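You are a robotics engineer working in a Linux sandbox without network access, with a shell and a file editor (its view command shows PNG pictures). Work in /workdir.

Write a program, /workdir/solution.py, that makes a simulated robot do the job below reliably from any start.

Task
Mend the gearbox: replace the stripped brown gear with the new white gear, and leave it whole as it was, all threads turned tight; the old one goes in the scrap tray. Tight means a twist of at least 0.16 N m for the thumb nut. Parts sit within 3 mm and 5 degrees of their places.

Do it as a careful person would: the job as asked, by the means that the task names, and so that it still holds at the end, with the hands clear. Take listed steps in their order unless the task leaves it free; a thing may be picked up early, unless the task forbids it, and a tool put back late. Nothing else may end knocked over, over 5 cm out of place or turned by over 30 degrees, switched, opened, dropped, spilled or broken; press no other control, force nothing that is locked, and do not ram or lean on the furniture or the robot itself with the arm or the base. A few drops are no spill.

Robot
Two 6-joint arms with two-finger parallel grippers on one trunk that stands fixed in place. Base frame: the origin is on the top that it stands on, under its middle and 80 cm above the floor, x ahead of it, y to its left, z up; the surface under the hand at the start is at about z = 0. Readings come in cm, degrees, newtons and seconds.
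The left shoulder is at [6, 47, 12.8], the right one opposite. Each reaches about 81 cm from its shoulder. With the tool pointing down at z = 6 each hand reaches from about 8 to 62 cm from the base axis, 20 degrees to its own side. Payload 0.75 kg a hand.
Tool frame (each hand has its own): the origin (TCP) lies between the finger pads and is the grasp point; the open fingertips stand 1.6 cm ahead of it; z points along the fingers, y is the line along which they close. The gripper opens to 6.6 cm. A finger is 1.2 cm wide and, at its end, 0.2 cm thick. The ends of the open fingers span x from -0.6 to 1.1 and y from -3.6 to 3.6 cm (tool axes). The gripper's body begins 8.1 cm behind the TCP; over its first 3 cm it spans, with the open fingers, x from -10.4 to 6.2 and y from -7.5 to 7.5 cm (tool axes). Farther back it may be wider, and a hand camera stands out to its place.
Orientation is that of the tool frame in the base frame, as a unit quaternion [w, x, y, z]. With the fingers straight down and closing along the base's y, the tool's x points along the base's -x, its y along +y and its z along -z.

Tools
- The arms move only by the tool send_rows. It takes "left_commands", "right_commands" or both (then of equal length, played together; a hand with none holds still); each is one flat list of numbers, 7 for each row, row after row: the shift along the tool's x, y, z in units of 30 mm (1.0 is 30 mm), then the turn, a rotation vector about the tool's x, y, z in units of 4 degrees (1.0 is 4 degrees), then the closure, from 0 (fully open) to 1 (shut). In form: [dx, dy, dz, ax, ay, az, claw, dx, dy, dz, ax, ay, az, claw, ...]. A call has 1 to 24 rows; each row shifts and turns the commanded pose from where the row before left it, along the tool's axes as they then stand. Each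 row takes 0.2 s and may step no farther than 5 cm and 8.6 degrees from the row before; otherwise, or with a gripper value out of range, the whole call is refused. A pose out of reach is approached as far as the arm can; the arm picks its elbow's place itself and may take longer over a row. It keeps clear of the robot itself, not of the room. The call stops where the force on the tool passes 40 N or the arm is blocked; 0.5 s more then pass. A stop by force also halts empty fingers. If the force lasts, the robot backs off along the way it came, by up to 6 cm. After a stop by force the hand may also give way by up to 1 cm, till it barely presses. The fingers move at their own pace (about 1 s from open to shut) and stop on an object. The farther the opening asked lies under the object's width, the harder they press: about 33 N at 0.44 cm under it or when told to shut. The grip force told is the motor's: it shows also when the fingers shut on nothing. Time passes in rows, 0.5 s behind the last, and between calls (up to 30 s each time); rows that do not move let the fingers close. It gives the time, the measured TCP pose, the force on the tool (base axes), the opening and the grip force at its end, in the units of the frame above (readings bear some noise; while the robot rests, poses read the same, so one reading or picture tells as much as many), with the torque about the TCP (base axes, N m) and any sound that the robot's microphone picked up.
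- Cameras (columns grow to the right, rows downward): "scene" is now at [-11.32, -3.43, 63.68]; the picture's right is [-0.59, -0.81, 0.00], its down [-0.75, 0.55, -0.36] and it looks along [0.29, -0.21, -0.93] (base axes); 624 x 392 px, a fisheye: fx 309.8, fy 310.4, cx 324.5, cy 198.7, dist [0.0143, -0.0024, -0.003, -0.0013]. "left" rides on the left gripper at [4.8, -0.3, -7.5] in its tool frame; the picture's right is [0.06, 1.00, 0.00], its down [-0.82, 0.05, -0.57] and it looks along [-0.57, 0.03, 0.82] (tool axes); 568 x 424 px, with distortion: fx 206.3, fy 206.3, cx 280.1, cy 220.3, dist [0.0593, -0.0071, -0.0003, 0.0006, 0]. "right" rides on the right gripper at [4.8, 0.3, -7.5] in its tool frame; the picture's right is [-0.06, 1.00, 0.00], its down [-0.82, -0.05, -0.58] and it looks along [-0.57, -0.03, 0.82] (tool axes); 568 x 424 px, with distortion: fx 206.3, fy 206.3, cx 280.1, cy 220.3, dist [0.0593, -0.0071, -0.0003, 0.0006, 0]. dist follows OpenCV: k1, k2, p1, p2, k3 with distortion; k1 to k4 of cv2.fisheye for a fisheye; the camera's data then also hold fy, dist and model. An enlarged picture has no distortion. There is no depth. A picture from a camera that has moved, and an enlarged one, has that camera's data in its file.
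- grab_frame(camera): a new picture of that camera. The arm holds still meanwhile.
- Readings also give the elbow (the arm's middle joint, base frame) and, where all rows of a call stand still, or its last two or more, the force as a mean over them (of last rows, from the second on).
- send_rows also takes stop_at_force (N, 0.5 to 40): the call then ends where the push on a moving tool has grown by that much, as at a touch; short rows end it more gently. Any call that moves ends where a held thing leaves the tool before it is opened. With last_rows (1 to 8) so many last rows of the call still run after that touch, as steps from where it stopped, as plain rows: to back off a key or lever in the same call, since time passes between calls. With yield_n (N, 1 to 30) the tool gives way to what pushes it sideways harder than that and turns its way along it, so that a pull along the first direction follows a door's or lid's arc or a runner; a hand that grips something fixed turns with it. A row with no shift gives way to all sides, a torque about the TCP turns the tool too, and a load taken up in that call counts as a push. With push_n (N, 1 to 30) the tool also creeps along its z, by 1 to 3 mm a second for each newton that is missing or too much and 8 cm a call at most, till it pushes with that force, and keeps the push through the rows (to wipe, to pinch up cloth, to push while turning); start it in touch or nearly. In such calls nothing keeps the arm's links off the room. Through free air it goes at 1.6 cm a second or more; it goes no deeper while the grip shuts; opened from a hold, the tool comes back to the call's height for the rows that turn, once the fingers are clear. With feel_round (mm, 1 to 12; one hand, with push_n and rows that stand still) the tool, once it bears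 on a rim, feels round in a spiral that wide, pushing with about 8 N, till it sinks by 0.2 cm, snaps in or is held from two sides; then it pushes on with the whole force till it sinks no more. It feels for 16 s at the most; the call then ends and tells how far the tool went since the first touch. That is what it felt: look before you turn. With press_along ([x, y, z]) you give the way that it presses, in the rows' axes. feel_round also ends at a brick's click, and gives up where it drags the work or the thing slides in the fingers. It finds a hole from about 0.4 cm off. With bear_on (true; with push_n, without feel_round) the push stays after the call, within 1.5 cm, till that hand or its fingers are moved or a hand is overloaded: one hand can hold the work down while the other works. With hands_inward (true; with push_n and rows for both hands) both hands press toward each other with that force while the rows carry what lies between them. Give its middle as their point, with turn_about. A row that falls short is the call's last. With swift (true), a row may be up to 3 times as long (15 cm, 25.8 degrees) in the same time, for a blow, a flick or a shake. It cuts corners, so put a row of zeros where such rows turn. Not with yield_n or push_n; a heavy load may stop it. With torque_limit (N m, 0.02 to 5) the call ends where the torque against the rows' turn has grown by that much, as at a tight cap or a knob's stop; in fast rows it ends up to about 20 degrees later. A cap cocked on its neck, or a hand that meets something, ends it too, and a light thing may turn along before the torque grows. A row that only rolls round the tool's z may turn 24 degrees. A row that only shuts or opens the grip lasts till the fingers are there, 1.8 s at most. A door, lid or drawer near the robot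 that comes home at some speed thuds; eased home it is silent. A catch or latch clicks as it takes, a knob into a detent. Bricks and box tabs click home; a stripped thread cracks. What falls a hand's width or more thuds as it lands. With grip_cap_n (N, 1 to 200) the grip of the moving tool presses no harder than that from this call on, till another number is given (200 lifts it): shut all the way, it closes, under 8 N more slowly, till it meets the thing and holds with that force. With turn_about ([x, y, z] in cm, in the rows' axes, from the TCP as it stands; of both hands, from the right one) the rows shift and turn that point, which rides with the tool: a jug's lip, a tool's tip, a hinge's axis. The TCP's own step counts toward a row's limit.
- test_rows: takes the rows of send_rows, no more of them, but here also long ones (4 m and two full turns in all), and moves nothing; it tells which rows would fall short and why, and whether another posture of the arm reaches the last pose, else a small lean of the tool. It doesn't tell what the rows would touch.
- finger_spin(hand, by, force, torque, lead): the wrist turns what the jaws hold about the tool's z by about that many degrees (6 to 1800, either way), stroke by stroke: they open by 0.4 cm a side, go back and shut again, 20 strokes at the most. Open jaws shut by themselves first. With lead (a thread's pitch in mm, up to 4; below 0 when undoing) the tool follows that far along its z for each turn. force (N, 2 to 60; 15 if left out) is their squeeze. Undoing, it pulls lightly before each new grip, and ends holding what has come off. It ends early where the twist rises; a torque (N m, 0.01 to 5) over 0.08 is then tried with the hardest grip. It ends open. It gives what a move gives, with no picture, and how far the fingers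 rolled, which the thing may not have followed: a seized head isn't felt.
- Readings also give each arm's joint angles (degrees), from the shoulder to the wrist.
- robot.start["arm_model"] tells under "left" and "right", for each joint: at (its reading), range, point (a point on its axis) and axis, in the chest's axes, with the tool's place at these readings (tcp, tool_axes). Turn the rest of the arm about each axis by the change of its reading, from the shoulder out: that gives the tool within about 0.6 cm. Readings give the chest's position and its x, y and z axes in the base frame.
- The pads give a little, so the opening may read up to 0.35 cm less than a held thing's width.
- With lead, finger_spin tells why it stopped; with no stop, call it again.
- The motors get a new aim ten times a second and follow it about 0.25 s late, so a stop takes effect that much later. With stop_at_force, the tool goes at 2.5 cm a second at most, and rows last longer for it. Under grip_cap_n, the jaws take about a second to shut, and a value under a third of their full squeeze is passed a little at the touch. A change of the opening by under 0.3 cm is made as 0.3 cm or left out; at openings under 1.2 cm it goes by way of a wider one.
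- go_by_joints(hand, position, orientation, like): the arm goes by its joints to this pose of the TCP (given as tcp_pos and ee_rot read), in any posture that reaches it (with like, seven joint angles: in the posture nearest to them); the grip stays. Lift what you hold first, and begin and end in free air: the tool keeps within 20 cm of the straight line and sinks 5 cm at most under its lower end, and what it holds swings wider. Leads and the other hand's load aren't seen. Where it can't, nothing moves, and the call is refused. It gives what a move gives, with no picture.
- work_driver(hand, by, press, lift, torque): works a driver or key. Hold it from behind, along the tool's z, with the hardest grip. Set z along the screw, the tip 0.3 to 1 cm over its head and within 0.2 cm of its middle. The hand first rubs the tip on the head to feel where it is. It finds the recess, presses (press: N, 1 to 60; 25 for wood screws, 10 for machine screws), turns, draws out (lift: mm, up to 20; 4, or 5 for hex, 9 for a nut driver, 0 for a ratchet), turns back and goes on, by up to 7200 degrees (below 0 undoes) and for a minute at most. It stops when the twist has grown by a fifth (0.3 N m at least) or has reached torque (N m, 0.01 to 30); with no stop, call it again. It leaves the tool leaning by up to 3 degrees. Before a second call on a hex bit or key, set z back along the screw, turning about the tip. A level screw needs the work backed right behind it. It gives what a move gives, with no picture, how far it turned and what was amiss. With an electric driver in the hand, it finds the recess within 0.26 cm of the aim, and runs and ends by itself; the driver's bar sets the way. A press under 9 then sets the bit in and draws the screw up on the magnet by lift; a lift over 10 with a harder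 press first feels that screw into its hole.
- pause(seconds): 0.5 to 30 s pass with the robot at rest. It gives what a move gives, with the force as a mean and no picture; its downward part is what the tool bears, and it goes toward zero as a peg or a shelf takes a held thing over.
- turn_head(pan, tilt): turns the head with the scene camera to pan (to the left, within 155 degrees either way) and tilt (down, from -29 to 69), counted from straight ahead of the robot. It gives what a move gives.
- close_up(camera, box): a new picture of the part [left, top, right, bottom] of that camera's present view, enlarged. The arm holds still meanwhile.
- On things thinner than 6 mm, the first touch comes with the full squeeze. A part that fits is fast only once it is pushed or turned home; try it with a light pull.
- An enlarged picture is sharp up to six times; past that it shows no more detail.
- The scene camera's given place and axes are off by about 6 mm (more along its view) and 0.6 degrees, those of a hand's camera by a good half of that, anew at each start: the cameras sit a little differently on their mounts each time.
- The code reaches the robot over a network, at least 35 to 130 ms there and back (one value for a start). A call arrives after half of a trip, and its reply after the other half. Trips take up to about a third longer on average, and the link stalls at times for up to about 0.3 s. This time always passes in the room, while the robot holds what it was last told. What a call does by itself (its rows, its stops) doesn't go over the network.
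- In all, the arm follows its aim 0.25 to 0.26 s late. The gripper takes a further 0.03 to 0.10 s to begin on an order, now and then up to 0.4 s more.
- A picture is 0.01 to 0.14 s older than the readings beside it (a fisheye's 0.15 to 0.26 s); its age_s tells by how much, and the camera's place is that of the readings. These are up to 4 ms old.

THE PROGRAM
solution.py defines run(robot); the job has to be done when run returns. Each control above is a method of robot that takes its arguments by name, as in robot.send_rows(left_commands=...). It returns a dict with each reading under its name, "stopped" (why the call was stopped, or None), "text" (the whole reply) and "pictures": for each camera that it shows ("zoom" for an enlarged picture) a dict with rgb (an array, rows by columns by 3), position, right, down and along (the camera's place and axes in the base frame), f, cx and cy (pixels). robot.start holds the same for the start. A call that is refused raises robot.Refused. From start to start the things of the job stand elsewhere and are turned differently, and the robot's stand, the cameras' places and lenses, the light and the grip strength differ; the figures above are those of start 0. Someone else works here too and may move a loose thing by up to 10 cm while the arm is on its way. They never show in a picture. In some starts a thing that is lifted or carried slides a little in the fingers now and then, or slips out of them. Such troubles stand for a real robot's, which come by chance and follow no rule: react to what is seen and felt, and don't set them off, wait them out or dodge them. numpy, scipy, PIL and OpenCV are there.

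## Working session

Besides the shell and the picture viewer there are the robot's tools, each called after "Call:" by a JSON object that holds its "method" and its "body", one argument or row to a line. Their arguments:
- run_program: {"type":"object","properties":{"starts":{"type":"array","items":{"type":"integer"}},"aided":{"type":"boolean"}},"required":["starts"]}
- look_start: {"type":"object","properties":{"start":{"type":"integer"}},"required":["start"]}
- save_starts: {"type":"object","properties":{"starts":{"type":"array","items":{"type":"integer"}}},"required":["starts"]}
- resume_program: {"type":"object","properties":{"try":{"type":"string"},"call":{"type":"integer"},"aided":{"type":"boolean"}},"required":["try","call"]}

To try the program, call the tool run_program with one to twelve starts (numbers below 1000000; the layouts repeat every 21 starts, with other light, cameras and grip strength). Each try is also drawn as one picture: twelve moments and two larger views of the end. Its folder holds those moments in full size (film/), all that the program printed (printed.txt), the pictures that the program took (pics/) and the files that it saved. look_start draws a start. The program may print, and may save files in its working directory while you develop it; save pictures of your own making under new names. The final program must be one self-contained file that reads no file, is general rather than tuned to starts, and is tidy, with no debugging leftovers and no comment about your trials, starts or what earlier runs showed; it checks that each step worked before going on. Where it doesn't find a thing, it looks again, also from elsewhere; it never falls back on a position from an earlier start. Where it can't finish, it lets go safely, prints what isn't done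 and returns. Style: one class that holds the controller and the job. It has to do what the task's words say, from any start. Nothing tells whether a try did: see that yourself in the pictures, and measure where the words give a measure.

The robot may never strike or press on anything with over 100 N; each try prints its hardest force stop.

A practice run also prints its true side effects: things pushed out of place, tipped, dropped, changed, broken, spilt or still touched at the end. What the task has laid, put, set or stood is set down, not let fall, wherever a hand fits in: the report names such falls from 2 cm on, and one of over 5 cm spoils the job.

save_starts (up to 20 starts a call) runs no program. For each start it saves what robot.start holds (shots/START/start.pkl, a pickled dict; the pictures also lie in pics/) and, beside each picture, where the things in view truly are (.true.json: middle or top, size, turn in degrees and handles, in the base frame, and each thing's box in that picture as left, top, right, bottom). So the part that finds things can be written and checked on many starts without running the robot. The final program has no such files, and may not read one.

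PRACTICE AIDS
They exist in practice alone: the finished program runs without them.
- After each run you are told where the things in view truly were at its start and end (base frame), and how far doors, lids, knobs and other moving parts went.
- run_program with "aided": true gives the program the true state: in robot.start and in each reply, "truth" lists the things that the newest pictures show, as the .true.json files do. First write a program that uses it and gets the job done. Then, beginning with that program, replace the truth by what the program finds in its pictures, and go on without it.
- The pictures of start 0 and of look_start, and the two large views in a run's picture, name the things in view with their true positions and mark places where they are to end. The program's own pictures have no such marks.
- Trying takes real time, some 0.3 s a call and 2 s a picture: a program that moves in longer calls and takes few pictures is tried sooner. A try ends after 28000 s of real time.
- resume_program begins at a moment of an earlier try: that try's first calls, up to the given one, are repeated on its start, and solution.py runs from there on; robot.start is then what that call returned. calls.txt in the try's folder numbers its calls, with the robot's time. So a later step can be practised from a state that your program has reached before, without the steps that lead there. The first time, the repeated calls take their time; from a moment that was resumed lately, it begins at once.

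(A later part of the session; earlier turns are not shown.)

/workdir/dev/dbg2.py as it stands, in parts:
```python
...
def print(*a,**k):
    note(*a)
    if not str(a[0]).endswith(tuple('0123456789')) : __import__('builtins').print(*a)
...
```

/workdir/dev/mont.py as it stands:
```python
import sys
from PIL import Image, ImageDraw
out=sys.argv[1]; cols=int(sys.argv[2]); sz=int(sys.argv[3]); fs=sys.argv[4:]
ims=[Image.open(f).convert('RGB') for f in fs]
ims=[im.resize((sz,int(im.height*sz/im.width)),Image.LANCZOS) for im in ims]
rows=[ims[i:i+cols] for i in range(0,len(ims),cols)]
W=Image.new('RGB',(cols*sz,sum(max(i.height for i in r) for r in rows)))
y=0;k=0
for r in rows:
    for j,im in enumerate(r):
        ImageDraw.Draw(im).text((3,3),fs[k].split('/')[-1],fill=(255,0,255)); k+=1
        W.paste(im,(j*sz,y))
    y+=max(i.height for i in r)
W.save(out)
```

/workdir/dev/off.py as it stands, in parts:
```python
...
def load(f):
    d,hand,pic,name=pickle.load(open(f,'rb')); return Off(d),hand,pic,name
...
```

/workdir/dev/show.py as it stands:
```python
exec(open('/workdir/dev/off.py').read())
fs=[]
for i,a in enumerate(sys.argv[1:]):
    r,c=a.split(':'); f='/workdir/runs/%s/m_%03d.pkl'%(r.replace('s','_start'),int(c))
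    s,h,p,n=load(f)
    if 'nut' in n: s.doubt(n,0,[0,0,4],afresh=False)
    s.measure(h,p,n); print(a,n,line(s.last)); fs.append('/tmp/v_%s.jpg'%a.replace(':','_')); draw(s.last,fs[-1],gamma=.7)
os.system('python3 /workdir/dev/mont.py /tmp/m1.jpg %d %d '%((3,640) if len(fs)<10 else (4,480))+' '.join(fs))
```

Call:
{"method": "run_program", "body": {
  "starts": [6,14,15,16,17,19,20,22,29,30],
  "aided": true
}}

```text
start 6: the program ran to its end; ended at 710 s after 465 calls; force stops 0; side effects: none; picture: runs/021_start6/film.png
truly, at the start (base frame, cm): gearbox base middle [18.7, 8.8, 3.4], turned -99.0 degrees; brass pinion middle [19.6, 14.2, 3.5], turned -99.0 degrees; white gear middle [-0.1, 12.3, 1.2], turned 63.0 degrees; black output wheel middle [18.1, 5.1, 3.5], turned -99.0 degrees; bearing bar middle [18.7, 8.8, 5.3], turned -99.0 degrees; thumb nut middle [20.1, 17.5, 6.4], turned -99.0 degrees; thumb nut middle [17.3, 0.1, 6.4], turned -99.0 degrees; stripped brown gear middle [19.0, 10.4, 3.5], turned -92.0 degrees; scrap tray top [11.8, -16.7, 0.4], turned 168.0 degrees; dowel pin middle [36.4, 33.9, 2.9], turned -90.0 degrees; dowel pin middle [41.6, 33.9, 2.9], turned -90.0 degrees; bench scale tare button middle [33.9, -15.5, 1.9], slid to -0.0 (shut 0.0, open 0.2); usb stick middle [34.5, 9.5, 0.4], turned -87.0 degrees; dowel pin middle [36.4, 39.1, 2.9], turned -90.0 degrees; dowel pin middle [41.6, 39.1, 2.9], turned -90.0 degrees; bench scale middle [42.5, -10.0, 0.9], turned -90.0 degrees
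truly, at the end (base frame, cm): gearbox base middle [18.7, 8.8, 3.4], turned -99.0 degrees; brass pinion middle [19.6, 14.2, 3.5], turned -99.0 degrees; white gear middle [19.0, 10.4, 3.5], turned -151.0 degrees; black output wheel middle [18.1, 5.1, 3.5], turned -99.0 degrees; bearing bar middle [18.7, 8.8, 5.3], turned -99.0 degrees; thumb nut middle [20.1, 17.5, 6.3], turned 144.0 degrees; thumb nut middle [17.3, 0.1, 6.3], turned 127.0 degrees; stripped brown gear middle [10.9, -17.0, 1.6], turned -42.0 degrees; scrap tray top [11.8, -16.7, 0.4], turned 168.0 degrees; dowel pin middle [36.4, 33.9, 2.9], turned -90.0 degrees; dowel pin middle [36.4, 39.1, 2.9], turned -90.0 degrees; steel parts dish middle [39.0, -29.0, 2.1], turned -90.0 degrees; pin stand middle [39.0, 36.5, 0.9], turned -90.0 degrees; dowel pin middle [41.6, 33.9, 2.9], turned -90.0 degrees; sponge middle [26.0, -52.0, 1.6]; dowel pin middle [41.6, 39.1, 2.9], turned -90.0 degrees
truly, parts that move: bench scale tare button slides from 0 (shut) to 2 (open) mm: -0 at the start, -0 to -0 on the way, -0 at the end; spray bottle trigger turns from 0 (shut) to 20 (open) degrees: -0 at the start, -0 to -0 on the way, -0 at the end
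Trouble: the bar isn't seen where it should be.
The gearbox is mended.

start 14: the program ran to its end; ended at 688 s after 467 calls; force stops 0; side effects: none; picture: runs/021_start14/film.png
truly, at the start (base frame, cm): gearbox base middle [17.9, -5.7, 3.4], turned -151.0 degrees; brass pinion middle [22.6, -3.0, 3.5], turned -151.0 degrees; white gear middle [8.2, 20.1, 1.2], turned -33.0 degrees; black output wheel middle [14.6, -7.5, 3.5], turned -151.0 degrees; bearing bar middle [17.9, -5.7, 5.3], turned -151.0 degrees; thumb nut middle [25.6, -1.4, 6.4], turned -151.0 degrees; thumb nut middle [10.2, -10.0, 6.4], turned -151.0 degrees; stripped brown gear middle [19.3, -4.9, 3.5], turned -143.0 degrees; scrap tray top [0.0, -21.0, 0.4], turned -90.0 degrees; steel parts dish middle [39.0, -29.0, 2.1], turned -90.0 degrees; bench scale tare button middle [33.9, -15.5, 1.9], slid to -0.0 (shut 0.0, open 0.2); usb stick middle [34.5, 9.5, 0.4], turned -87.0 degrees; spray bottle trigger middle [38.7, -49.1, 22.5], turned to -0.0 degrees (shut 0.0, open 20.0); usb stick middle [40.0, 10.0, 0.4], turned -96.0 degrees; bench scale middle [42.5, -10.0, 0.9], turned -90.0 degrees; usb stick middle [45.5, 10.0, 0.4], turned -82.0 degrees
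truly, at the end (base frame, cm): gearbox base middle [17.9, -5.7, 3.4], turned -151.0 degrees; brass pinion middle [22.7, -3.1, 3.5], turned -151.0 degrees; white gear middle [19.3, -5.0, 3.5], turned -99.0 degrees; black output wheel middle [14.6, -7.6, 3.5], turned -151.0 degrees; bearing bar middle [17.9, -5.7, 5.3], turned -151.0 degrees; thumb nut middle [25.6, -1.5, 6.3], turned 120.0 degrees; thumb nut middle [10.2, -10.0, 6.3], turned 77.0 degrees; stripped brown gear middle [0.2, -21.0, 1.6], turned -75.0 degrees; scrap tray top [0.0, -21.0, 0.4], turned -90.0 degrees; dowel pin middle [36.4, 33.9, 2.9], turned -90.0 degrees; dowel pin middle [36.4, 39.1, 2.9], turned -90.0 degrees; sponge middle [26.0, -52.0, 1.6]; pin stand middle [39.0, 36.5, 0.9], turned -90.0 degrees; dowel pin middle [41.6, 33.9, 2.9], turned -90.0 degrees; dowel pin middle [41.6, 39.1, 2.9], turned -90.0 degrees; steel parts dish middle [39.0, -29.0, 2.1], turned -90.0 degrees
truly, parts that move: bench scale tare button slides from 0 (shut) to 2 (open) mm: -0 at the start, -0 to -0 on the way, -0 at the end; spray bottle trigger turns from 0 (shut) to 20 (open) degrees: -0 at the start, -0 to -0 on the way, -0 at the end
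Trouble: the second nut isn't seen where it should be.
The gearbox is mended.

start 15: the program ran to its end; ended at 682 s after 443 calls; force stops 0; side effects: none; picture: runs/021_start15/film.png
truly, at the start (base frame, cm): gearbox base middle [18.8, -10.1, 3.4], turned -113.0 degrees; brass pinion middle [20.9, -5.1, 3.5], turned -113.0 degrees; white gear middle [9.1, 7.5, 1.2], turned -54.0 degrees; black output wheel middle [17.3, -13.6, 3.5], turned -113.0 degrees; bearing bar middle [18.8, -10.1, 5.3], turned -113.0 degrees; thumb nut middle [22.3, -2.0, 6.4], turned -113.0 degrees; thumb nut middle [15.4, -18.2, 6.4], turned -113.0 degrees; stripped brown gear middle [19.5, -8.6, 3.5], turned -106.0 degrees; scrap tray top [0.0, -21.0, 0.4], turned -90.0 degrees; spray bottle trigger middle [38.7, -49.1, 22.5], turned to -0.0 degrees (shut 0.0, open 20.0); spray bottle middle [40.0, -52.5, 13.5], turned -70.0 degrees; dowel pin middle [41.6, 39.1, 2.9], turned -90.0 degrees; dowel pin middle [36.4, 39.1, 2.9], turned -90.0 degrees; dowel pin middle [41.6, 33.9, 2.9], turned -90.0 degrees; dowel pin middle [36.4, 33.9, 2.9], turned -90.0 degrees; sponge middle [26.0, -52.0, 1.6]
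truly, at the end (base frame, cm): gearbox base middle [18.8, -10.1, 3.4], turned -113.0 degrees; brass pinion middle [20.9, -5.1, 3.5], turned -113.0 degrees; white gear middle [19.5, -8.6, 3.5], turned -151.0 degrees; black output wheel middle [17.3, -13.6, 3.5], turned -113.0 degrees; bearing bar middle [18.8, -10.1, 5.3], turned -113.0 degrees; thumb nut middle [22.3, -2.0, 6.3], turned 160.0 degrees; thumb nut middle [15.4, -18.2, 6.3], turned 115.0 degrees; stripped brown gear middle [0.1, -21.0, 1.6], turned -75.0 degrees; scrap tray top [0.0, -21.0, 0.4], turned -90.0 degrees; dowel pin middle [36.4, 33.9, 2.9], turned -90.0 degrees; dowel pin middle [36.4, 39.1, 2.9], turned -90.0 degrees; sponge middle [26.0, -52.0, 1.6]; pin stand middle [39.0, 36.5, 0.9], turned -90.0 degrees; dowel pin middle [41.6, 33.9, 2.9], turned -90.0 degrees; steel parts dish middle [39.0, -29.0, 2.1], turned -90.0 degrees; dowel pin middle [41.6, 39.1, 2.9], turned -90.0 degrees
truly, parts that move: spray bottle trigger turns from 0 (shut) to 20 (open) degrees: -0 at the start, -0 to -0 on the way, -0 at the end; bench scale tare button slides from 0 (shut) to 2 (open) mm: -0 at the start, -0 to -0 on the way, -0 at the end
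Trouble: the second nut slipped out of the fingers.
The gearbox is mended.

start 16: the program ran to its end; ended at 657 s after 440 calls; force stops 0; side effects: none; picture: runs/021_start16/film.png
truly, at the start (base frame, cm): gearbox base middle [19.2, -10.2, 3.4], turned -134.0 degrees; brass pinion middle [22.9, -6.3, 3.5], turned -134.0 degrees; white gear middle [25.8, 6.1, 1.2], turned -161.0 degrees; black output wheel middle [16.5, -13.0, 3.5], turned -134.0 degrees; bearing bar middle [19.2, -10.2, 5.3], turned -134.0 degrees; thumb nut middle [25.3, -3.9, 6.4], turned -134.0 degrees; thumb nut middle [13.1, -16.6, 6.4], turned -134.0 degrees; stripped brown gear middle [20.3, -9.1, 3.5], turned -126.0 degrees; scrap tray top [0.0, -16.0, 0.4], turned -90.0 degrees; spray bottle trigger middle [38.7, -44.1, 22.5], turned to -0.0 degrees (shut 0.0, open 20.0); dowel pin middle [41.6, 44.1, 2.9], turned -90.0 degrees; dowel pin middle [36.4, 44.1, 2.9], turned -90.0 degrees; dowel pin middle [41.6, 38.9, 2.9], turned -90.0 degrees; dowel pin middle [36.4, 38.9, 2.9], turned -90.0 degrees; pin stand middle [39.0, 41.5, 0.9], turned -90.0 degrees; spray bottle middle [40.0, -47.5, 13.5], turned -70.0 degrees
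truly, at the end (base frame, cm): gearbox base middle [19.2, -10.3, 3.4], turned -134.0 degrees; brass pinion middle [23.0, -6.4, 3.5], turned -134.0 degrees; white gear middle [20.4, -9.1, 3.5], turned 144.0 degrees; black output wheel middle [16.6, -13.0, 3.5], turned -135.0 degrees; bearing bar middle [19.2, -10.3, 5.3], turned -134.0 degrees; thumb nut middle [25.3, -4.0, 6.3], turned 123.0 degrees; thumb nut middle [13.1, -16.6, 6.3], turned 137.0 degrees; stripped brown gear middle [0.3, -16.1, 1.6], turned -74.0 degrees; scrap tray top [0.0, -16.0, 0.4], turned -90.0 degrees; spray bottle trigger middle [38.7, -44.1, 22.5], turned to -0.0 degrees (shut 0.0, open 20.0); dowel pin middle [36.4, 38.9, 2.9], turned -90.0 degrees; sponge middle [26.0, -47.0, 1.6]; dowel pin middle [36.4, 44.1, 2.9], turned -90.0 degrees; spray bottle middle [40.0, -47.5, 13.5], turned -70.0 degrees; usb stick middle [34.0, 25.0, 0.4], turned -94.0 degrees; dowel pin middle [41.6, 38.9, 2.9], turned -90.0 degrees
truly, parts that move: spray bottle trigger turns from 0 (shut) to 20 (open) degrees: -0 at the start, -0 to -0 on the way, -0 at the end; bench scale tare button slides from 0 (shut) to 2 (open) mm: -0 at the start, -0 to -0 on the way, -0 at the end
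The gearbox is mended.

start 17: the program ran to its end; ended at 683 s after 463 calls; force stops 0; side effects: none; picture: runs/021_start17/film.png
truly, at the start (base frame, cm): gearbox base middle [14.1, -21.5, 3.4], turned -104.0 degrees; brass pinion middle [15.5, -16.3, 3.5], turned -104.0 degrees; white gear middle [21.2, 14.2, 1.2], turned -99.0 degrees; black output wheel middle [13.2, -25.2, 3.5], turned -104.0 degrees; bearing bar middle [14.1, -21.5, 5.3], turned -104.0 degrees; thumb nut middle [16.3, -13.0, 6.4], turned -104.0 degrees; thumb nut middle [11.9, -30.1, 6.4], turned -104.0 degrees; stripped brown gear middle [14.5, -20.0, 3.5], turned -97.0 degrees; scrap tray top [0.0, -21.0, 0.4], turned -90.0 degrees; dowel pin middle [41.6, 39.1, 2.9], turned -90.0 degrees; dowel pin middle [36.4, 39.1, 2.9], turned -90.0 degrees; dowel pin middle [41.6, 33.9, 2.9], turned -90.0 degrees; dowel pin middle [36.4, 33.9, 2.9], turned -90.0 degrees; pin stand middle [39.0, 36.5, 0.9], turned -90.0 degrees; spray bottle middle [40.0, -52.5, 13.5], turned -70.0 degrees; steel parts dish middle [39.0, -29.0, 2.1], turned -90.0 degrees
truly, at the end (base frame, cm): gearbox base middle [14.1, -21.5, 3.4], turned -105.0 degrees; brass pinion middle [15.5, -16.3, 3.5], turned -105.0 degrees; white gear middle [14.5, -20.0, 3.5], turned -112.0 degrees; black output wheel middle [13.2, -25.2, 3.5], turned -105.0 degrees; bearing bar middle [14.1, -21.5, 5.3], turned -105.0 degrees; thumb nut middle [16.3, -13.0, 6.3], turned -168.0 degrees; thumb nut middle [11.9, -30.0, 6.3], turned -161.0 degrees; stripped brown gear middle [0.1, -21.0, 1.6], turned -75.0 degrees; scrap tray top [0.0, -21.0, 0.4], turned -90.0 degrees; dowel pin middle [36.4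, 33.9, 2.9], turned -90.0 degrees; dowel pin middle [36.4, 39.1, 2.9], turned -90.0 degrees; pin stand middle [39.0, 36.5, 0.9], turned -90.0 degrees; dowel pin middle [41.6, 33.9, 2.9], turned -90.0 degrees; sponge middle [26.0, -52.0, 1.6]; dowel pin middle [41.6, 39.1, 2.9], turned -90.0 degrees; steel parts dish middle [39.0, -29.0, 2.1], turned -90.0 degrees
truly, parts that move: bench scale tare button slides from 0 (shut) to 2 (open) mm: -0 at the start, -0 to -0 on the way, -0 at the end
The gearbox is mended.

start 19: the program ran to its end; ended at 687 s after 436 calls; force stops 0; side effects: none; picture: runs/021_start19/film.png
truly, at the start (base frame, cm): gearbox base middle [18.3, -12.7, 3.4], turned -51.0 degrees; white gear middle [8.6, 7.6, 1.2], turned 146.0 degrees; black output wheel middle [20.7, -15.7, 3.5], turned -51.0 degrees; bearing bar middle [18.3, -12.7, 5.3], turned -51.0 degrees; thumb nut middle [12.8, -5.8, 6.4], turned -51.0 degrees; thumb nut middle [23.8, -19.6, 6.4], turned -51.0 degrees; stripped brown gear middle [17.3, -11.4, 3.5], turned -44.0 degrees; scrap tray top [0.0, -21.0, 0.4], turned -90.0 degrees; spray bottle trigger middle [38.7, -49.1, 22.5], turned to -0.0 degrees (shut 0.0, open 20.0); dowel pin middle [41.6, 39.1, 2.9], turned -90.0 degrees; dowel pin middle [36.4, 39.1, 2.9], turned -90.0 degrees; dowel pin middle [41.6, 33.9, 2.9], turned -90.0 degrees; dowel pin middle [36.4, 33.9, 2.9], turned -90.0 degrees; spray bottle middle [40.0, -52.5, 13.5], turned -70.0 degrees; pin stand middle [39.0, 36.5, 0.9], turned -90.0 degrees; steel parts dish middle [39.0, -29.0, 2.1], turned -90.0 degrees
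truly, at the end (base frame, cm): gearbox base middle [18.3, -12.7, 3.4], turned -52.0 degrees; brass pinion middle [14.9, -8.5, 3.5], turned -52.0 degrees; white gear middle [17.3, -11.5, 3.5], turned -149.0 degrees; black output wheel middle [20.6, -15.7, 3.5], turned -52.0 degrees; bearing bar middle [18.3, -12.8, 5.3], turned -52.0 degrees; thumb nut middle [12.8, -5.8, 6.3], turned -86.0 degrees; thumb nut middle [23.7, -19.6, 6.3], turned -36.0 degrees; stripped brown gear middle [0.2, -21.2, 1.6], turned -75.0 degrees; scrap tray top [0.0, -21.0, 0.4], turned -90.0 degrees; dowel pin middle [36.4, 33.9, 2.9], turned -90.0 degrees; dowel pin middle [36.4, 39.1, 2.9], turned -90.0 degrees; steel parts dish middle [39.0, -29.0, 2.1], turned -90.0 degrees; pin stand middle [39.0, 36.5, 0.9], turned -90.0 degrees; sponge middle [26.0, -52.0, 1.6]; dowel pin middle [41.6, 33.9, 2.9], turned -90.0 degrees; dowel pin middle [41.6, 39.1, 2.9], turned -90.0 degrees
truly, parts that move: spray bottle trigger turns from 0 (shut) to 20 (open) degrees: -0 at the start, -0 to -0 on the way, -0 at the end; bench scale tare button slides from 0 (shut) to 2 (open) mm: -0 at the start, -0 to -0 on the way, -0 at the end
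The gearbox is mended.

start 20: the program ran to its end; ended at 705 s after 470 calls; force stops 0; side effects: none; picture: runs/021_start20/film.png
truly, at the start (base frame, cm): gearbox base middle [15.1, -9.4, 3.4], turned -72.0 degrees; white gear middle [21.8, 14.9, 1.2], turned -66.0 degrees; black output wheel middle [16.3, -13.0, 3.5], turned -72.0 degrees; bearing bar middle [15.1, -9.4, 5.3], turned -72.0 degrees; thumb nut middle [12.4, -1.0, 6.4], turned -72.0 degrees; thumb nut middle [17.9, -17.8, 6.4], turned -72.0 degrees; stripped brown gear middle [14.6, -7.9, 3.5], turned -64.0 degrees; scrap tray top [0.0, -21.0, 0.4], turned -90.0 degrees; spray bottle trigger middle [38.7, -49.1, 22.5], turned to -0.0 degrees (shut 0.0, open 20.0); spray bottle middle [40.0, -52.5, 13.5], turned -70.0 degrees; dowel pin middle [41.6, 39.1, 2.9], turned -90.0 degrees; dowel pin middle [36.4, 39.1, 2.9], turned -90.0 degrees; dowel pin middle [41.6, 33.9, 2.9], turned -90.0 degrees; dowel pin middle [36.4, 33.9, 2.9], turned -90.0 degrees; pin stand middle [39.0, 36.5, 0.9], turned -90.0 degrees; sponge middle [26.0, -52.0, 1.6]
truly, at the end (base frame, cm): gearbox base middle [16.2, -8.6, 3.4], turned -81.0 degrees; brass pinion middle [15.3, -3.2, 3.5], turned -80.0 degrees; white gear middle [15.9, -7.0, 3.5], turned -42.0 degrees; black output wheel middle [16.8, -12.3, 3.5], turned -80.0 degrees; bearing bar middle [16.2, -8.6, 5.3], turned -80.0 degrees; thumb nut middle [14.8, 0.1, 6.3], turned -111.0 degrees; thumb nut middle [17.7, -17.3, 6.3], turned -98.0 degrees; stripped brown gear middle [0.1, -20.9, 1.6], turned -75.0 degrees; scrap tray top [0.0, -21.0, 0.4], turned -90.0 degrees; dowel pin middle [36.4, 33.9, 2.9], turned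 -90.0 degrees; dowel pin middle [36.4, 39.1, 2.9], turned -90.0 degrees; sponge middle [26.0, -52.0, 1.6]; pin stand middle [39.0, 36.5, 0.9], turned -90.0 degrees; steel parts dish middle [39.0, -29.0, 2.1], turned -90.0 degrees; dowel pin middle [41.6, 33.9, 2.9], turned -90.0 degrees; dowel pin middle [41.6, 39.1, 2.9], turned -90.0 degrees
truly, parts that move: spray bottle trigger turns from 0 (shut) to 20 (open) degrees: -0 at the start, -0 to -0 on the way, -0 at the end; bench scale tare button slides from 0 (shut) to 2 (open) mm: -0 at the start, -0 to -0 on the way, -0 at the end
Trouble: the fingers missed the first nut.
The gearbox is mended.

start 22: the program ran to its end; ended at 692 s after 441 calls; force stops 0; side effects: none; picture: runs/021_start22/film.png
truly, at the start (base frame, cm): gearbox base middle [18.0, -4.0, 3.4], turned -110.0 degrees; brass pinion middle [19.8, 1.1, 3.5], turned -110.0 degrees; white gear middle [3.7, -12.4, 1.2], turned -106.0 degrees; black output wheel middle [16.7, -7.6, 3.5], turned -110.0 degrees; bearing bar middle [18.0, -4.0, 5.3], turned -110.0 degrees; thumb nut middle [20.9, 4.3, 6.4], turned -110.0 degrees; thumb nut middle [15.0, -12.3, 6.4], turned -110.0 degrees; stripped brown gear middle [18.5, -2.5, 3.5], turned -102.0 degrees; scrap tray top [14.0, -30.2, 0.4], turned 80.0 degrees; spray bottle trigger middle [38.7, -69.1, 22.5], turned to -0.0 degrees (shut 0.0, open 20.0); bench scale tare button middle [33.9, -35.5, 1.9], slid to -0.0 (shut 0.0, open 0.2); steel parts dish middle [39.0, -49.0, 2.1], turned -90.0 degrees; dowel pin middle [41.6, 19.1, 2.9], turned -90.0 degrees; dowel pin middle [36.4, 19.1, 2.9], turned -90.0 degrees; bench scale middle [42.5, -30.0, 0.9],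 turned -90.0 degrees; pin stand middle [39.0, 16.5, 0.9], turned -90.0 degrees
truly, at the end (base frame, cm): gearbox base middle [18.0, -4.0, 3.4], turned -109.0 degrees; brass pinion middle [19.8, 1.1, 3.5], turned -109.0 degrees; white gear middle [18.5, -2.5, 3.5], turned -12.0 degrees; black output wheel middle [16.7, -7.6, 3.5], turned -109.0 degrees; bearing bar middle [18.0, -4.1, 5.3], turned -109.0 degrees; thumb nut middle [20.9, 4.3, 6.3], turned 117.0 degrees; thumb nut middle [15.0, -12.3, 6.3], turned 160.0 degrees; stripped brown gear middle [14.2, -30.3, 1.6], turned -100.0 degrees; scrap tray top [14.0, -30.2, 0.4], turned 80.0 degrees; bench scale tare button middle [33.9, -35.5, 1.9], slid to -0.0 (shut 0.0, open 0.2); scrap tray middle [14.0, -30.2, 1.3], turned 80.0 degrees; dowel pin middle [36.4, 19.1, 2.9], turned -90.0 degrees; bench scale middle [42.5, -30.0, 0.9], turned -90.0 degrees; steel parts dish middle [39.0, -49.0, 2.1], turned -90.0 degrees; dowel pin middle [41.6, 19.1, 2.9], turned -90.0 degrees; dowel pin middle [36.4, 13.9, 2.9], turned -90.0 degrees
truly, parts that move: spray bottle trigger turns from 0 (shut) to 20 (open) degrees: -0 at the start, -0 to -0 on the way, -0 at the end; bench scale tare button slides from 0 (shut) to 2 (open) mm: -0 at the start, -0 to -0 on the way, -0 at the end
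Trouble: the first nut isn't seen where it should be.
The gearbox is mended.

start 29: the program ran to its end; ended at 693 s after 457 calls; force stops 0; side effects: none; picture: runs/021_start29/film.png
truly, at the start (base frame, cm): gearbox base middle [18.5, -22.6, 3.4], turned -54.0 degrees; white gear middle [10.2, 12.4, 1.2], turned 62.0 degrees; black output wheel middle [20.7, -25.7, 3.5], turned -54.0 degrees; bearing bar middle [18.5, -22.6, 5.3], turned -54.0 degrees; thumb nut middle [13.3, -15.5, 6.4], turned -54.0 degrees; thumb nut middle [23.6, -29.8, 6.4], turned -54.0 degrees; stripped brown gear middle [17.5, -21.3, 3.5], turned -46.0 degrees; scrap tray top [0.0, -21.0, 0.4], turned -90.0 degrees; spray bottle trigger middle [38.7, -49.1, 22.5], turned to -0.0 degrees (shut 0.0, open 20.0); spray bottle middle [40.0, -52.5, 13.5], turned -70.0 degrees; dowel pin middle [41.6, 39.1, 2.9], turned -90.0 degrees; dowel pin middle [36.4, 39.1, 2.9], turned -90.0 degrees; sponge middle [26.0, -52.0, 1.6]; dowel pin middle [41.6, 33.9, 2.9], turned -90.0 degrees; dowel pin middle [36.4, 33.9, 2.9], turned -90.0 degrees; pin stand middle [39.0, 36.5, 0.9], turned -90.0 degrees
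truly, at the end (base frame, cm): gearbox base middle [18.4, -22.7, 3.4], turned -54.0 degrees; white gear middle [17.4, -21.4, 3.5], turned 89.0 degrees; black output wheel middle [20.6, -25.8, 3.5], turned -54.0 degrees; bearing bar middle [18.4, -22.7, 5.3], turned -54.0 degrees; thumb nut middle [13.2, -15.6, 6.3], turned -82.0 degrees; thumb nut middle [23.6, -29.8, 6.3], turned -40.0 degrees; stripped brown gear middle [-0.3, -21.1, 1.6], turned -75.0 degrees; scrap tray top [0.0, -21.0, 0.4], turned -90.0 degrees; dowel pin middle [36.4, 33.9, 2.9], turned -90.0 degrees; dowel pin middle [36.4, 39.1, 2.9], turned -90.0 degrees; pin stand middle [39.0, 36.5, 0.9], turned -90.0 degrees; dowel pin middle [41.6, 33.9, 2.9], turned -90.0 degrees; sponge middle [26.0, -52.0, 1.6]; dowel pin middle [41.6, 39.1, 2.9], turned -90.0 degrees; steel parts dish middle [39.0, -29.0, 2.1], turned -90.0 degrees; spray bottle middle [40.0, -52.5, 13.5], turned -70.0 degrees
truly, parts that move: spray bottle trigger turns from 0 (shut) to 20 (open) degrees: -0 at the start, -0 to -0 on the way, -0 at the end; bench scale tare button slides from 0 (shut) to 2 (open) mm: -0 at the start, -0 to -0 on the way, -0 at the end
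The gearbox is mended.

start 30: the program ran to its end; ended at 668 s after 424 calls; force stops 0; side effects: none; picture: runs/021_start30/film.png
truly, at the start (base frame, cm): gearbox base middle [14.6, -23.6, 3.4], turned -83.0 degrees; brass pinion middle [13.9, -18.2, 3.5], turned -83.0 degrees; white gear middle [6.5, 13.9, 1.2], turned 80.0 degrees; black output wheel middle [15.0, -27.4, 3.5], turned -83.0 degrees; bearing bar middle [14.6, -23.6, 5.3], turned -83.0 degrees; thumb nut middle [13.5, -14.9, 6.4], turned -83.0 degrees; thumb nut middle [15.7, -32.3, 6.4], turned -83.0 degrees; stripped brown gear middle [14.4, -22.0, 3.5], turned -75.0 degrees; scrap tray top [0.0, -26.0, 0.4], turned -90.0 degrees; spray bottle trigger middle [38.7, -54.1, 22.5], turned to -0.0 degrees (shut 0.0, open 20.0); usb stick middle [34.5, 4.5, 0.4], turned -87.0 degrees; spray bottle middle [40.0, -57.5, 13.5], turned -70.0 degrees; usb stick middle [40.0, 5.0, 0.4], turned -96.0 degrees; usb stick middle [34.0, 15.0, 0.4], turned -94.0 degrees; usb stick middle [45.5, 5.0, 0.4], turned -82.0 degrees; bench scale tare button middle [33.9, -20.5, 1.9], slid to -0.0 (shut 0.0, open 0.2)
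truly, at the end (base frame, cm): gearbox base middle [14.5, -23.6, 3.4], turned -83.0 degrees; brass pinion middle [13.9, -18.2, 3.5], turned -83.0 degrees; white gear middle [14.3, -22.0, 3.5], turned 105.0 degrees; black output wheel middle [15.0, -27.4, 3.5], turned -83.0 degrees; bearing bar middle [14.5, -23.6, 5.3], turned -83.0 degrees; thumb nut middle [13.5, -14.9, 6.3], turned -130.0 degrees; thumb nut middle [15.6, -32.3, 6.3], turned -117.0 degrees; stripped brown gear middle [0.1, -26.2, 1.6], turned -60.0 degrees; scrap tray top [0.0, -26.0, 0.4], turned -90.0 degrees; dowel pin middle [36.4, 34.1, 2.9], turned -90.0 degrees; dowel pin middle [36.4, 28.9, 2.9], turned -90.0 degrees; steel parts dish middle [39.0, -34.0, 2.1], turned -90.0 degrees; pin stand middle [39.0, 31.5, 0.9], turned -90.0 degrees; dowel pin middle [41.6, 34.1, 2.9], turned -90.0 degrees; dowel pin middle [41.6, 28.9, 2.9], turned -90.0 degrees; sponge middle [26.0, -57.0, 1.6]
truly, parts that move: spray bottle trigger turns from 0 (shut) to 20 (open) degrees: -0 at the start, -0 to -0 on the way, -0 at the end; bench scale tare button slides from 0 (shut) to 2 (open) mm: -0 at the start, -0 to -0 on the way, -0 at the end
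Trouble: the bar slipped out of the fingers.
The gearbox is mended.
```

```bash
cd /workdir; for s in 20 6 14 22 15 30; do echo "######## $s"; grep -B9 -A14 "^Trouble" runs/021_start$s/dev.txt | grep -v -E "truth (gearbox|stripped)|^tray|KEPT" | cut -c1-160; done
```

```text
######## 20
[322] stroke first nut 163 -> -163 True rise 0.24 w 2.25 T 0.05 F [1.7, 4.5, -3.0] before [(24.0, 6.7)]
[326] gearbox    n  92 share 0.96 surprise 0.5 [ 0.04 -0.02  0.   -0.   -0.04 -0.08]
[330] stroke first nut 163 -> -163 True rise 0.15 w 2.25 T 0.06 F [0.0, 3.3, 0.0] before [(56.0, 6.6)]
[333] gearbox    n  92 share 0.92 surprise 0.4 [-0.01  0.02 -0.    0.04  0.02  0.02]
[335] stroke first nut 164 -> -163 True rise 0.06 w 2.27 T 0.07 F [1.1, 7.4, -0.5] before [(88.0, 6.5)]
[338] gearbox    n  94 share 0.95 surprise 0.4 [ 0.02 -0.01  0.01  0.01 -0.02 -0.03]
  >> 343 send_rows stopped in row 8 (right hand): the torque grew by the amount asked; the commanded pose is now the measured one
[343] stroke first nut 163 -> -51 False rise 0.00 w 2.28 T -0.23 F [-0.4, 0.2, 0.1] before [(120.0, 6.4)]
[346] gearbox    n  90 share 0.00 surprise 0.5 [ 0.06  0.   -0.01 -0.02 -0.06 -0.04]
Trouble: the fingers missed the first nut.
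gearbox at [14.4 -8.8], match 0.44
second nut at [ 18.2 -26. ], match 0.62
      truth thumb nut [14.8, 0.1, 6.3] -103.0 0
      truth thumb nut [17.5, -25.7, 0.7] -110.0 0
[364] gearbox    n 179 share 0.96 surprise 3.5 [ 0.26  2.43 -0.02 -0.53 -0.11  3.58]
[367] gearbox    n 128 share 1.00 surprise 1.2 [-0.08  0.09 -0.01  0.24 -0.03  0.08]
[371] gearbox    n 105 share 0.84 surprise 0.3 [ 0.02  0.    0.01  0.01 -0.01 -0.01]
  >> 373 send_rows stopped in row 2 (right hand): the torque grew by the amount asked; the commanded pose is now the measured one
[373] stroke first nut 164 -> 161 False rise 0.00 w 2.24 T -0.27 F [-0.7, 0.4, 1.8] before [(-103.0, 6.3)]
[376] gearbox    n 114 share 0.77 surprise 0.4 [-0.02 -0.02  0.01  0.03  0.04  0.03]
[378] stroke first nut 164 -> 160 True rise 0.00 w 2.24 T 0.34 F [0.9, 4.7, 3.0] before [(-105.0, 6.3)]
######## 6
  >> 239 send_rows stopped in row 19 (left hand): the force on the tool changed by as much as was asked; the commanded pose now lies on the row's lin
[240] ease white gear to z 4.81 left [0.01 0.07 0.36] calls 2 F [0.4, -0.2, 6.9]
HEIGHT white gear felt 2.37
===== fit bar
[246] bar        n 154 share 0.93 surprise 0.5 [-0.08 -0.05 -0.1  -0.08  0.04  0.13]
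[248] bar        n 152 share 0.03 surprise 0.5 [ 0.04  0.07  0.04  0.07 -0.05 -0.03]
[249] bar        n 152 share 0.05 surprise 1.3 [ 0.2   0.3   0.03  0.06 -0.06 -0.76]
[250] bar        n 110 share 0.12 surprise 1.9 [-0.01  0.71  0.01  0.02 -0.01 -6.91]
Trouble: the bar isn't seen where it should be.
gearbox at [19.2  7.6], match 0.53
bar at [16.8 29.7], match 0.82
      truth bearing bar [16.2, 30.2, 0.4] -132.0 0
first nut at [16.6 23.9], match 0.56
      truth thumb nut [16.0, 24.5, 0.7] -142.0 0
      truth thumb nut [9.6, 12.3, 0.7] -121.0 0
second nut at [10.2 11.5], match 0.68
      truth thumb nut [16.0, 24.5, 0.7] -142.0 0
      truth thumb nut [9.6, 12.3, 0.7] -121.0 0
[263] bar        n 157 share 0.95 surprise 1.0 [ 0.12 -0.28 -0.01 -0.04 -0.15 -2.56]
[265] bar        n 150 share 0.96 surprise 0.6 [-0.    0.02  0.06  0.21  0.03 -0.05]
######## 14
[357] gearbox    n 199 share 0.98 surprise 0.3 [ 0.01 -0.02 -0.01 -0.01 -0.01  0.01]
[363] stroke first nut 164 -> 159 True rise 0.00 w 2.23 T 0.34 F [2.6, 6.1, 0.8] before [(125.0, 6.3)]
[364] stroke first nut 159 -> 157 True rise 0.00 w 2.23 T 0.36 F [0.0, 1.3, 5.3] before [(122.0, 6.3)]
===== fasten second nut
[371] second nut n  79 share 0.96 surprise 0.5 [ 0.07 -0.09  0.05 -0.02 -0.11 -0.02]
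[373] second nut n  79 share 0.00 surprise 0.0 [0. 0. 0. 0. 0. 0.]
[374] second nut n  79 share 0.00 surprise 0.0 [0. 0. 0. 0. 0. 0.]
[375] second nut n  79 share 0.00 surprise 0.0 [0. 0. 0. 0. 0. 0.]
Trouble: the second nut isn't seen where it should be.
gearbox at [17.2 -5.6], match 0.50
second nut at [ 16.1 -18.1], match 0.62
      truth thumb nut [25.6, -1.5, 6.3] 119.0 0
      truth thumb nut [16.8, -18.6, 0.7] 164.0 0
[388] second nut n  79 share 0.94 surprise 2.0 [ 0.23 -0.96 -0.04 -0.12  0.17 -5.08]
[390] second nut n  79 share 0.92 surprise 0.9 [-0.05  0.06  0.05  0.01 -0.15 -0.07]
[392] ease None to z 1.95 left [ 0.13  0.1  -0.03] calls 1 F [0.8, -0.4, 3.3]
[397] gearbox    n 213 share 0.94 surprise 0.8 [-0.51  0.15 -0.01  0.04  0.19  1.29]
[399] gearbox    n 213 share 0.98 surprise 0.6 [-0.01  0.04  0.   -0.04  0.01 -0.03]
[400] second nut n  62 share 0.90 surprise 0.3 [ 0.02 -0.01 -0.01  0.05 -0.03  0.16]
  >> 402 send_rows stopped in row 12 (right hand): the force on the tool changed by as much as was asked; the commanded pose now lies on the row's li
######## 22
  >> 246 send_rows stopped in row 3 (right hand): the force on the tool changed by as much as was asked; the commanded pose now lies on the row's lin
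[246] ease bar to z 6.26 left [0.06 0.02 0.3 ] calls 2 F [-0.6, -0.4, 0.4]
HEIGHT bar felt 4.90
===== fasten first nut
[253] first nut  n  79 share 0.96 surprise 0.3 [ 0.02  0.01 -0.02 -0.03  0.07  0.11]
[255] first nut  n  79 share 0.00 surprise 0.0 [0. 0. 0. 0. 0. 0.]
[256] first nut  n  79 share 0.00 surprise 0.0 [0. 0. 0. 0. 0. 0.]
[257] first nut  n  79 share 0.00 surprise 0.0 [0. 0. 0. 0. 0. 0.]
Trouble: the first nut isn't seen where it should be.
gearbox at [15.6 -3.6], match 0.46
      truth scrap tray [14.0, -30.2, 1.3] 80.0 0
first nut at [13.6  7. ], match 0.63
      truth thumb nut [13.6, 7.2, 0.7] -142.0 0
      truth thumb nut [10.3, -18.4, 0.7] -136.0 0
second nut at [ 10.2 -18.8], match 0.66
      truth thumb nut [13.6, 7.2, 0.7] -142.0 0
      truth thumb nut [10.3, -18.4, 0.7] -136.0 0
[270] first nut  n  80 share 0.96 surprise 2.0 [-0.86 -1.35  0.09 -0.04  0.14 -2.61]
[272] first nut  n  80 share 0.95 surprise 0.8 [-0.01 -0.    0.08  0.06 -0.16 -0.11]
[274] ease None to z 1.95 left [-0.02  0.   -0.05] calls 1 F [-0.7, 0.1, 1.8]
######## 15
[118] stroke second nut -163 -> 164 True rise 0.36 w 2.28 T -0.11 F [1.0, 1.4, 1.4] before [(150.0, 6.6)]
[121] gearbox    n  98 share 0.95 surprise 0.4 [ 0.01 -0.01 -0.02  0.   -0.07 -0.  ]
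[124] stroke second nut -164 -> 164 True rise 0.45 w 2.28 T -0.06 F [-1.0, 0.4, 0.5] before [(118.0, 6.7)]
[127] gearbox    n  99 share 0.95 surprise 0.2 [-0.    0.   -0.    0.   -0.03  0.02]
[130] stroke second nut -163 -> 163 True rise 0.54 w 2.28 T -0.08 F [1.7, 3.5, 1.5] before [(86.0, 6.8)]
[133] gearbox    n  98 share 1.00 surprise 0.4 [ 0.    0.01 -0.02  0.02 -0.04  0.03]
[137] stroke second nut -163 -> 163 True rise 0.60 w 2.28 T -0.04 F [0.5, 3.5, -0.5] before [(52.0, 6.9)]
[139] ease second nut to z 9.69 left [-0.02 -0.03 -0.18] calls 1 F [1.0, 0.1, -2.2]
  >> 143 send_rows stopped in row 4 (right hand): the held thing left the tool; the commanded pose is now the measured one
Trouble: the second nut slipped out of the fingers.
gearbox at [17.6 -8.8], match 0.54
first nut at [ 28.  -18.2], match 0.62
      truth thumb nut [26.7, -18.2, 0.7] -177.0 0
      truth thumb nut [11.6, -24.9, 0.7] -150.0 0
second nut at [ 12.6 -24.8], match 0.63
      truth thumb nut [26.7, -18.2, 0.7] -177.0 0
      truth thumb nut [11.6, -24.9, 0.7] -150.0 0
white gear at [10.4  7.9], match 0.75
      truth white gear [9.1, 7.5, 1.2] -54.0 0
######## 30
[132] ease second nut to z 2.64 left [ 0.02 -0.03 -0.  ] calls 1 F [0.3, 0.1, 1.7]
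[133] ease second nut to z 1.84 left [ 0.06 -0.    0.11] calls 1 F [-0.4, -0.6, 8.1]
[136] second nut n  79 share 0.94 surprise 1.0 [-0.   -0.    0.07  0.02 -0.08 -2.73]
===== take_off bar
[141] gearbox    n 227 share 1.00 surprise 1.0 [ 0.23 -0.02 -0.05 -0.08 -0.11 -0.22]
[143] ease None to z 6.68 left [ 0.04  0.02 -0.01] calls 1 F [0.8, 0.3, 2.1]
[145] ease bar to z 9.47 left [-0.03 -0.07 -0.07] calls 1 F [0.4, 0.1, -3.0]
  >> 149 send_rows stopped in row 5 (right hand): the held thing left the tool; the commanded pose is now the measured one
Trouble: the bar slipped out of the fingers.
gearbox at [ 14.4 -23.6], match 0.71
bar at [ 23.7 -18. ], match 0.79
      truth bearing bar [23.7, -17.8, 0.4] -90.0 0
first nut at [17.5 -8.1], match 0.70
      truth thumb nut [17.5, -7.8, 0.7] -124.0 0
      truth thumb nut [24.9, -32.7, 0.7] -137.0 0
second nut at [ 24.9 -32.6], match 0.62
      truth thumb nut [17.5, -7.8, 0.7] -124.0 0
      truth thumb nut [24.9, -32.7, 0.7] -137.0 0
white gear at [ 6.6 13.5], match 0.64
```

```bash
cd /workdir; cat > /tmp/lg.py <<'EOF'
import pickle,sys,numpy as np
np.set_printoptions(precision=2, suppress=True, linewidth=200)
L=pickle.load(open('/workdir/runs/%s/log.pkl'%sys.argv[1].replace('s','_start'),'rb')); h=sys.argv[2]
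for i in range(int(sys.argv[3]),int(sys.argv[4])+1):
    n,k,r=L[i-1]
    rows=np.reshape(k.get(h+'_commands',[]),(-1,7))
    t=[(x['name'][:5],x['centre'],x.get('yaw')) for x in r.get('truth',[]) if 'centre' in x and any(w in x['name'] for w in sys.argv[5:])]
    print(i,n,len(rows),(rows.sum(0)[:6]*[3,3,3,4,4,4]) if len(rows) else '',{a:b for a,b in k.items() if 'commands' not in a},'| t',r.get('t'),r.get(h+'_tcp_pos'),'roll',r.get(h+'_joint angles',[0]*7)[6],'w',r.get(h+'_grip_width'),'F',r.get(h+'_force'),'T',r.get(h+'_wrist_torque',[0]*3)[2],(r['stopped'] or '')[:30],t)
EOF
python3 /tmp/lg.py 021s20 right 336 352 gearbox; python3 dev/show.py 021s20:338 021s20:346 021s20:371
```

```text
336 send_rows 1 [0. 0. 0. 0. 0. 0.] {} | t 489.2 [12.79, -2.1, 7.9] roll 163.6 w 3.77 F [0.3, 1.5, 0.0] T -0.01  [('gearb', [15.1, -9.4, 3.4], -72.0)]
337 send_rows 16 [   1.58    2.48    0.      0.41   -1.34 -327.44] {'swift': True} | t 493.0 [12.71, -2.02, 7.91] roll -162.9 w 3.77 F [1.3, 5.4, 0.1] T -0.03  [('gearb', [15.1, -9.4, 3.4], -72.0)]
338 grab_frame 0  {'camera': 'right'} | t None None roll 0 w None F None T 0  [('gearb', [15.1, -9.4, 3.4], -72.0)]
339 send_rows 2 [-0.06 -0.24  0.26 -0.11 -0.62 -0.15] {} | t 494.1 [12.68, -2.05, 7.91] roll -163.1 w 3.77 F [-0.6, 3.4, -1.3] T -0.03  [('gearb', [15.1, -9.4, 3.4], -72.0)]
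340 send_rows 2 [-0.06  0.09  0.   -0.07 -0.19  0.52] {} | t 495.1 [12.68, -2.06, 7.91] roll -163.1 w 3.77 F [0.4, 2.9, -0.4] T -0.07  [('gearb', [15.1, -9.4, 3.4], -72.0)]
341 send_rows 1 [0. 0. 0. 0. 0. 0.] {} | t 496.2 [12.64, -2.02, 7.89] roll -163.1 w 2.28 F [-0.6, 5.2, -0.4] T -0.01  [('gearb', [15.1, -9.4, 3.4], -72.0)]
342 send_rows 24 [  0.49  -1.18   0.01   0.17  -0.1  167.28] {'swift': True, 'torque_limit': 0.12} | t 505.7 [12.85, -1.47, 7.86] roll 3.2 w 2.28 F [0.5, 6.7, -0.2] T 0.06  [('gearb', [15.1, -9.4, 3.4], -72.0)]
343 send_rows 23 [  0.53  -1.    -0.03  -0.04  -0.53 159.52] {'swift': True, 'torque_limit': 0.12} | t 508.3 [13.04, -1.64, 7.86] roll 51.1 w 2.28 F [-0.4, 0.2, 0.1] T -0.23 stopped in row 8 (right hand): [('gearb', [15.1, -9.4, 3.4], -72.0)]
344 send_rows 1 [0. 0. 0. 0. 0. 0.] {} | t 509.3 [13.1, -1.63, 7.88] roll 50.8 w 3.78 F [0.2, -0.2, 0.1] T -0.04  [('gearb', [15.1, -9.4, 3.4], -72.0)]
345 send_rows 11 [   0.99    1.5    -0.2     0.5    -0.03 -214.71] {'swift': True} | t 512.1 [10.31, -2.55, 7.41] roll -163.1 w 3.7 F [-7.8, -2.5, 0.5] T -0.23  [('gearb', [15.4, -9.2, 3.4], -74.0)]
346 grab_frame 0  {'camera': 'right'} | t None None roll 0 w None F None T 0  [('gearb', [15.4, -9.2, 3.4], -74.0)]
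347 send_rows 4 [ 1.7   1.88 -0.94 -0.72  3.24 -0.01] {} | t 514.2 [11.59, -1.97, 7.69] roll -165.5 w 3.67 F [-9.9, -5.0, -1.7] T -0.22  [('gearb', [16.0, -8.7, 3.4], -79.0)]
348 send_rows 2 [ 0.19  1.08  0.06 -0.6  -0.39  2.21] {} | t 515.2 [15.28, -2.02, 8.2] roll -165.0 w 3.84 F [-4.0, 0.8, -2.8] T 0.04  [('gearb', [16.2, -8.6, 3.4], -80.0)]
349 send_rows 4 [-1.83 -2.66  1.39  0.4  -3.21 -2.53] {} | t 516.6 [13.38, -2.19, 7.86] roll -164.6 w 3.78 F [0.3, -0.2, 1.1] T 0.05  [('gearb', [16.2, -8.6, 3.4], -80.0)]
350 send_rows 1 [ 0.14 -0.79 -0.38  0.81  0.16 -0.94] {} | t 517.4 [12.69, -2.13, 8.01] roll -164.7 w 3.78 F [0.2, -2.2, 0.3] T -0.03  [('gearb', [16.2, -8.6, 3.4], -80.0)]
351 send_rows 1 [0. 0. 0. 0. 0. 0.] {} | t 518.7 [12.64, -2.1, 8.03] roll -164.7 w 0.0 F [-0.4, -4.2, -1.3] T -0.02  [('gearb', [16.2, -8.6, 3.4], -80.0)]
352 send_rows 0  {} | t 519.5 [12.64, -2.09, 8.03] roll -164.7 w 0.0 F [-1.4, -3.1, -1.4] T -0.04  [('gearb', [16.2, -8.6, 3.4], -80.0)]
021s20:338 gearbox n  94 share 0.95 surprise 0.4 [ 0.02 -0.01  0.01  0.01 -0.02 -0.03] sig [0.08 0.08 0.08 0.2  0.28 0.3 ]
021s20:346 gearbox n  90 share 0.00 surprise 0.5 [ 0.06  0.   -0.01 -0.02 -0.06 -0.04] sig [0.12 0.11 0.11 0.22 0.32 0.33]
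021s20:371 gearbox n 105 share 0.84 surprise 0.3 [ 0.02  0.    0.01  0.01 -0.01 -0.01] sig [0.12 0.12 0.11 0.22 0.33 0.32]
```

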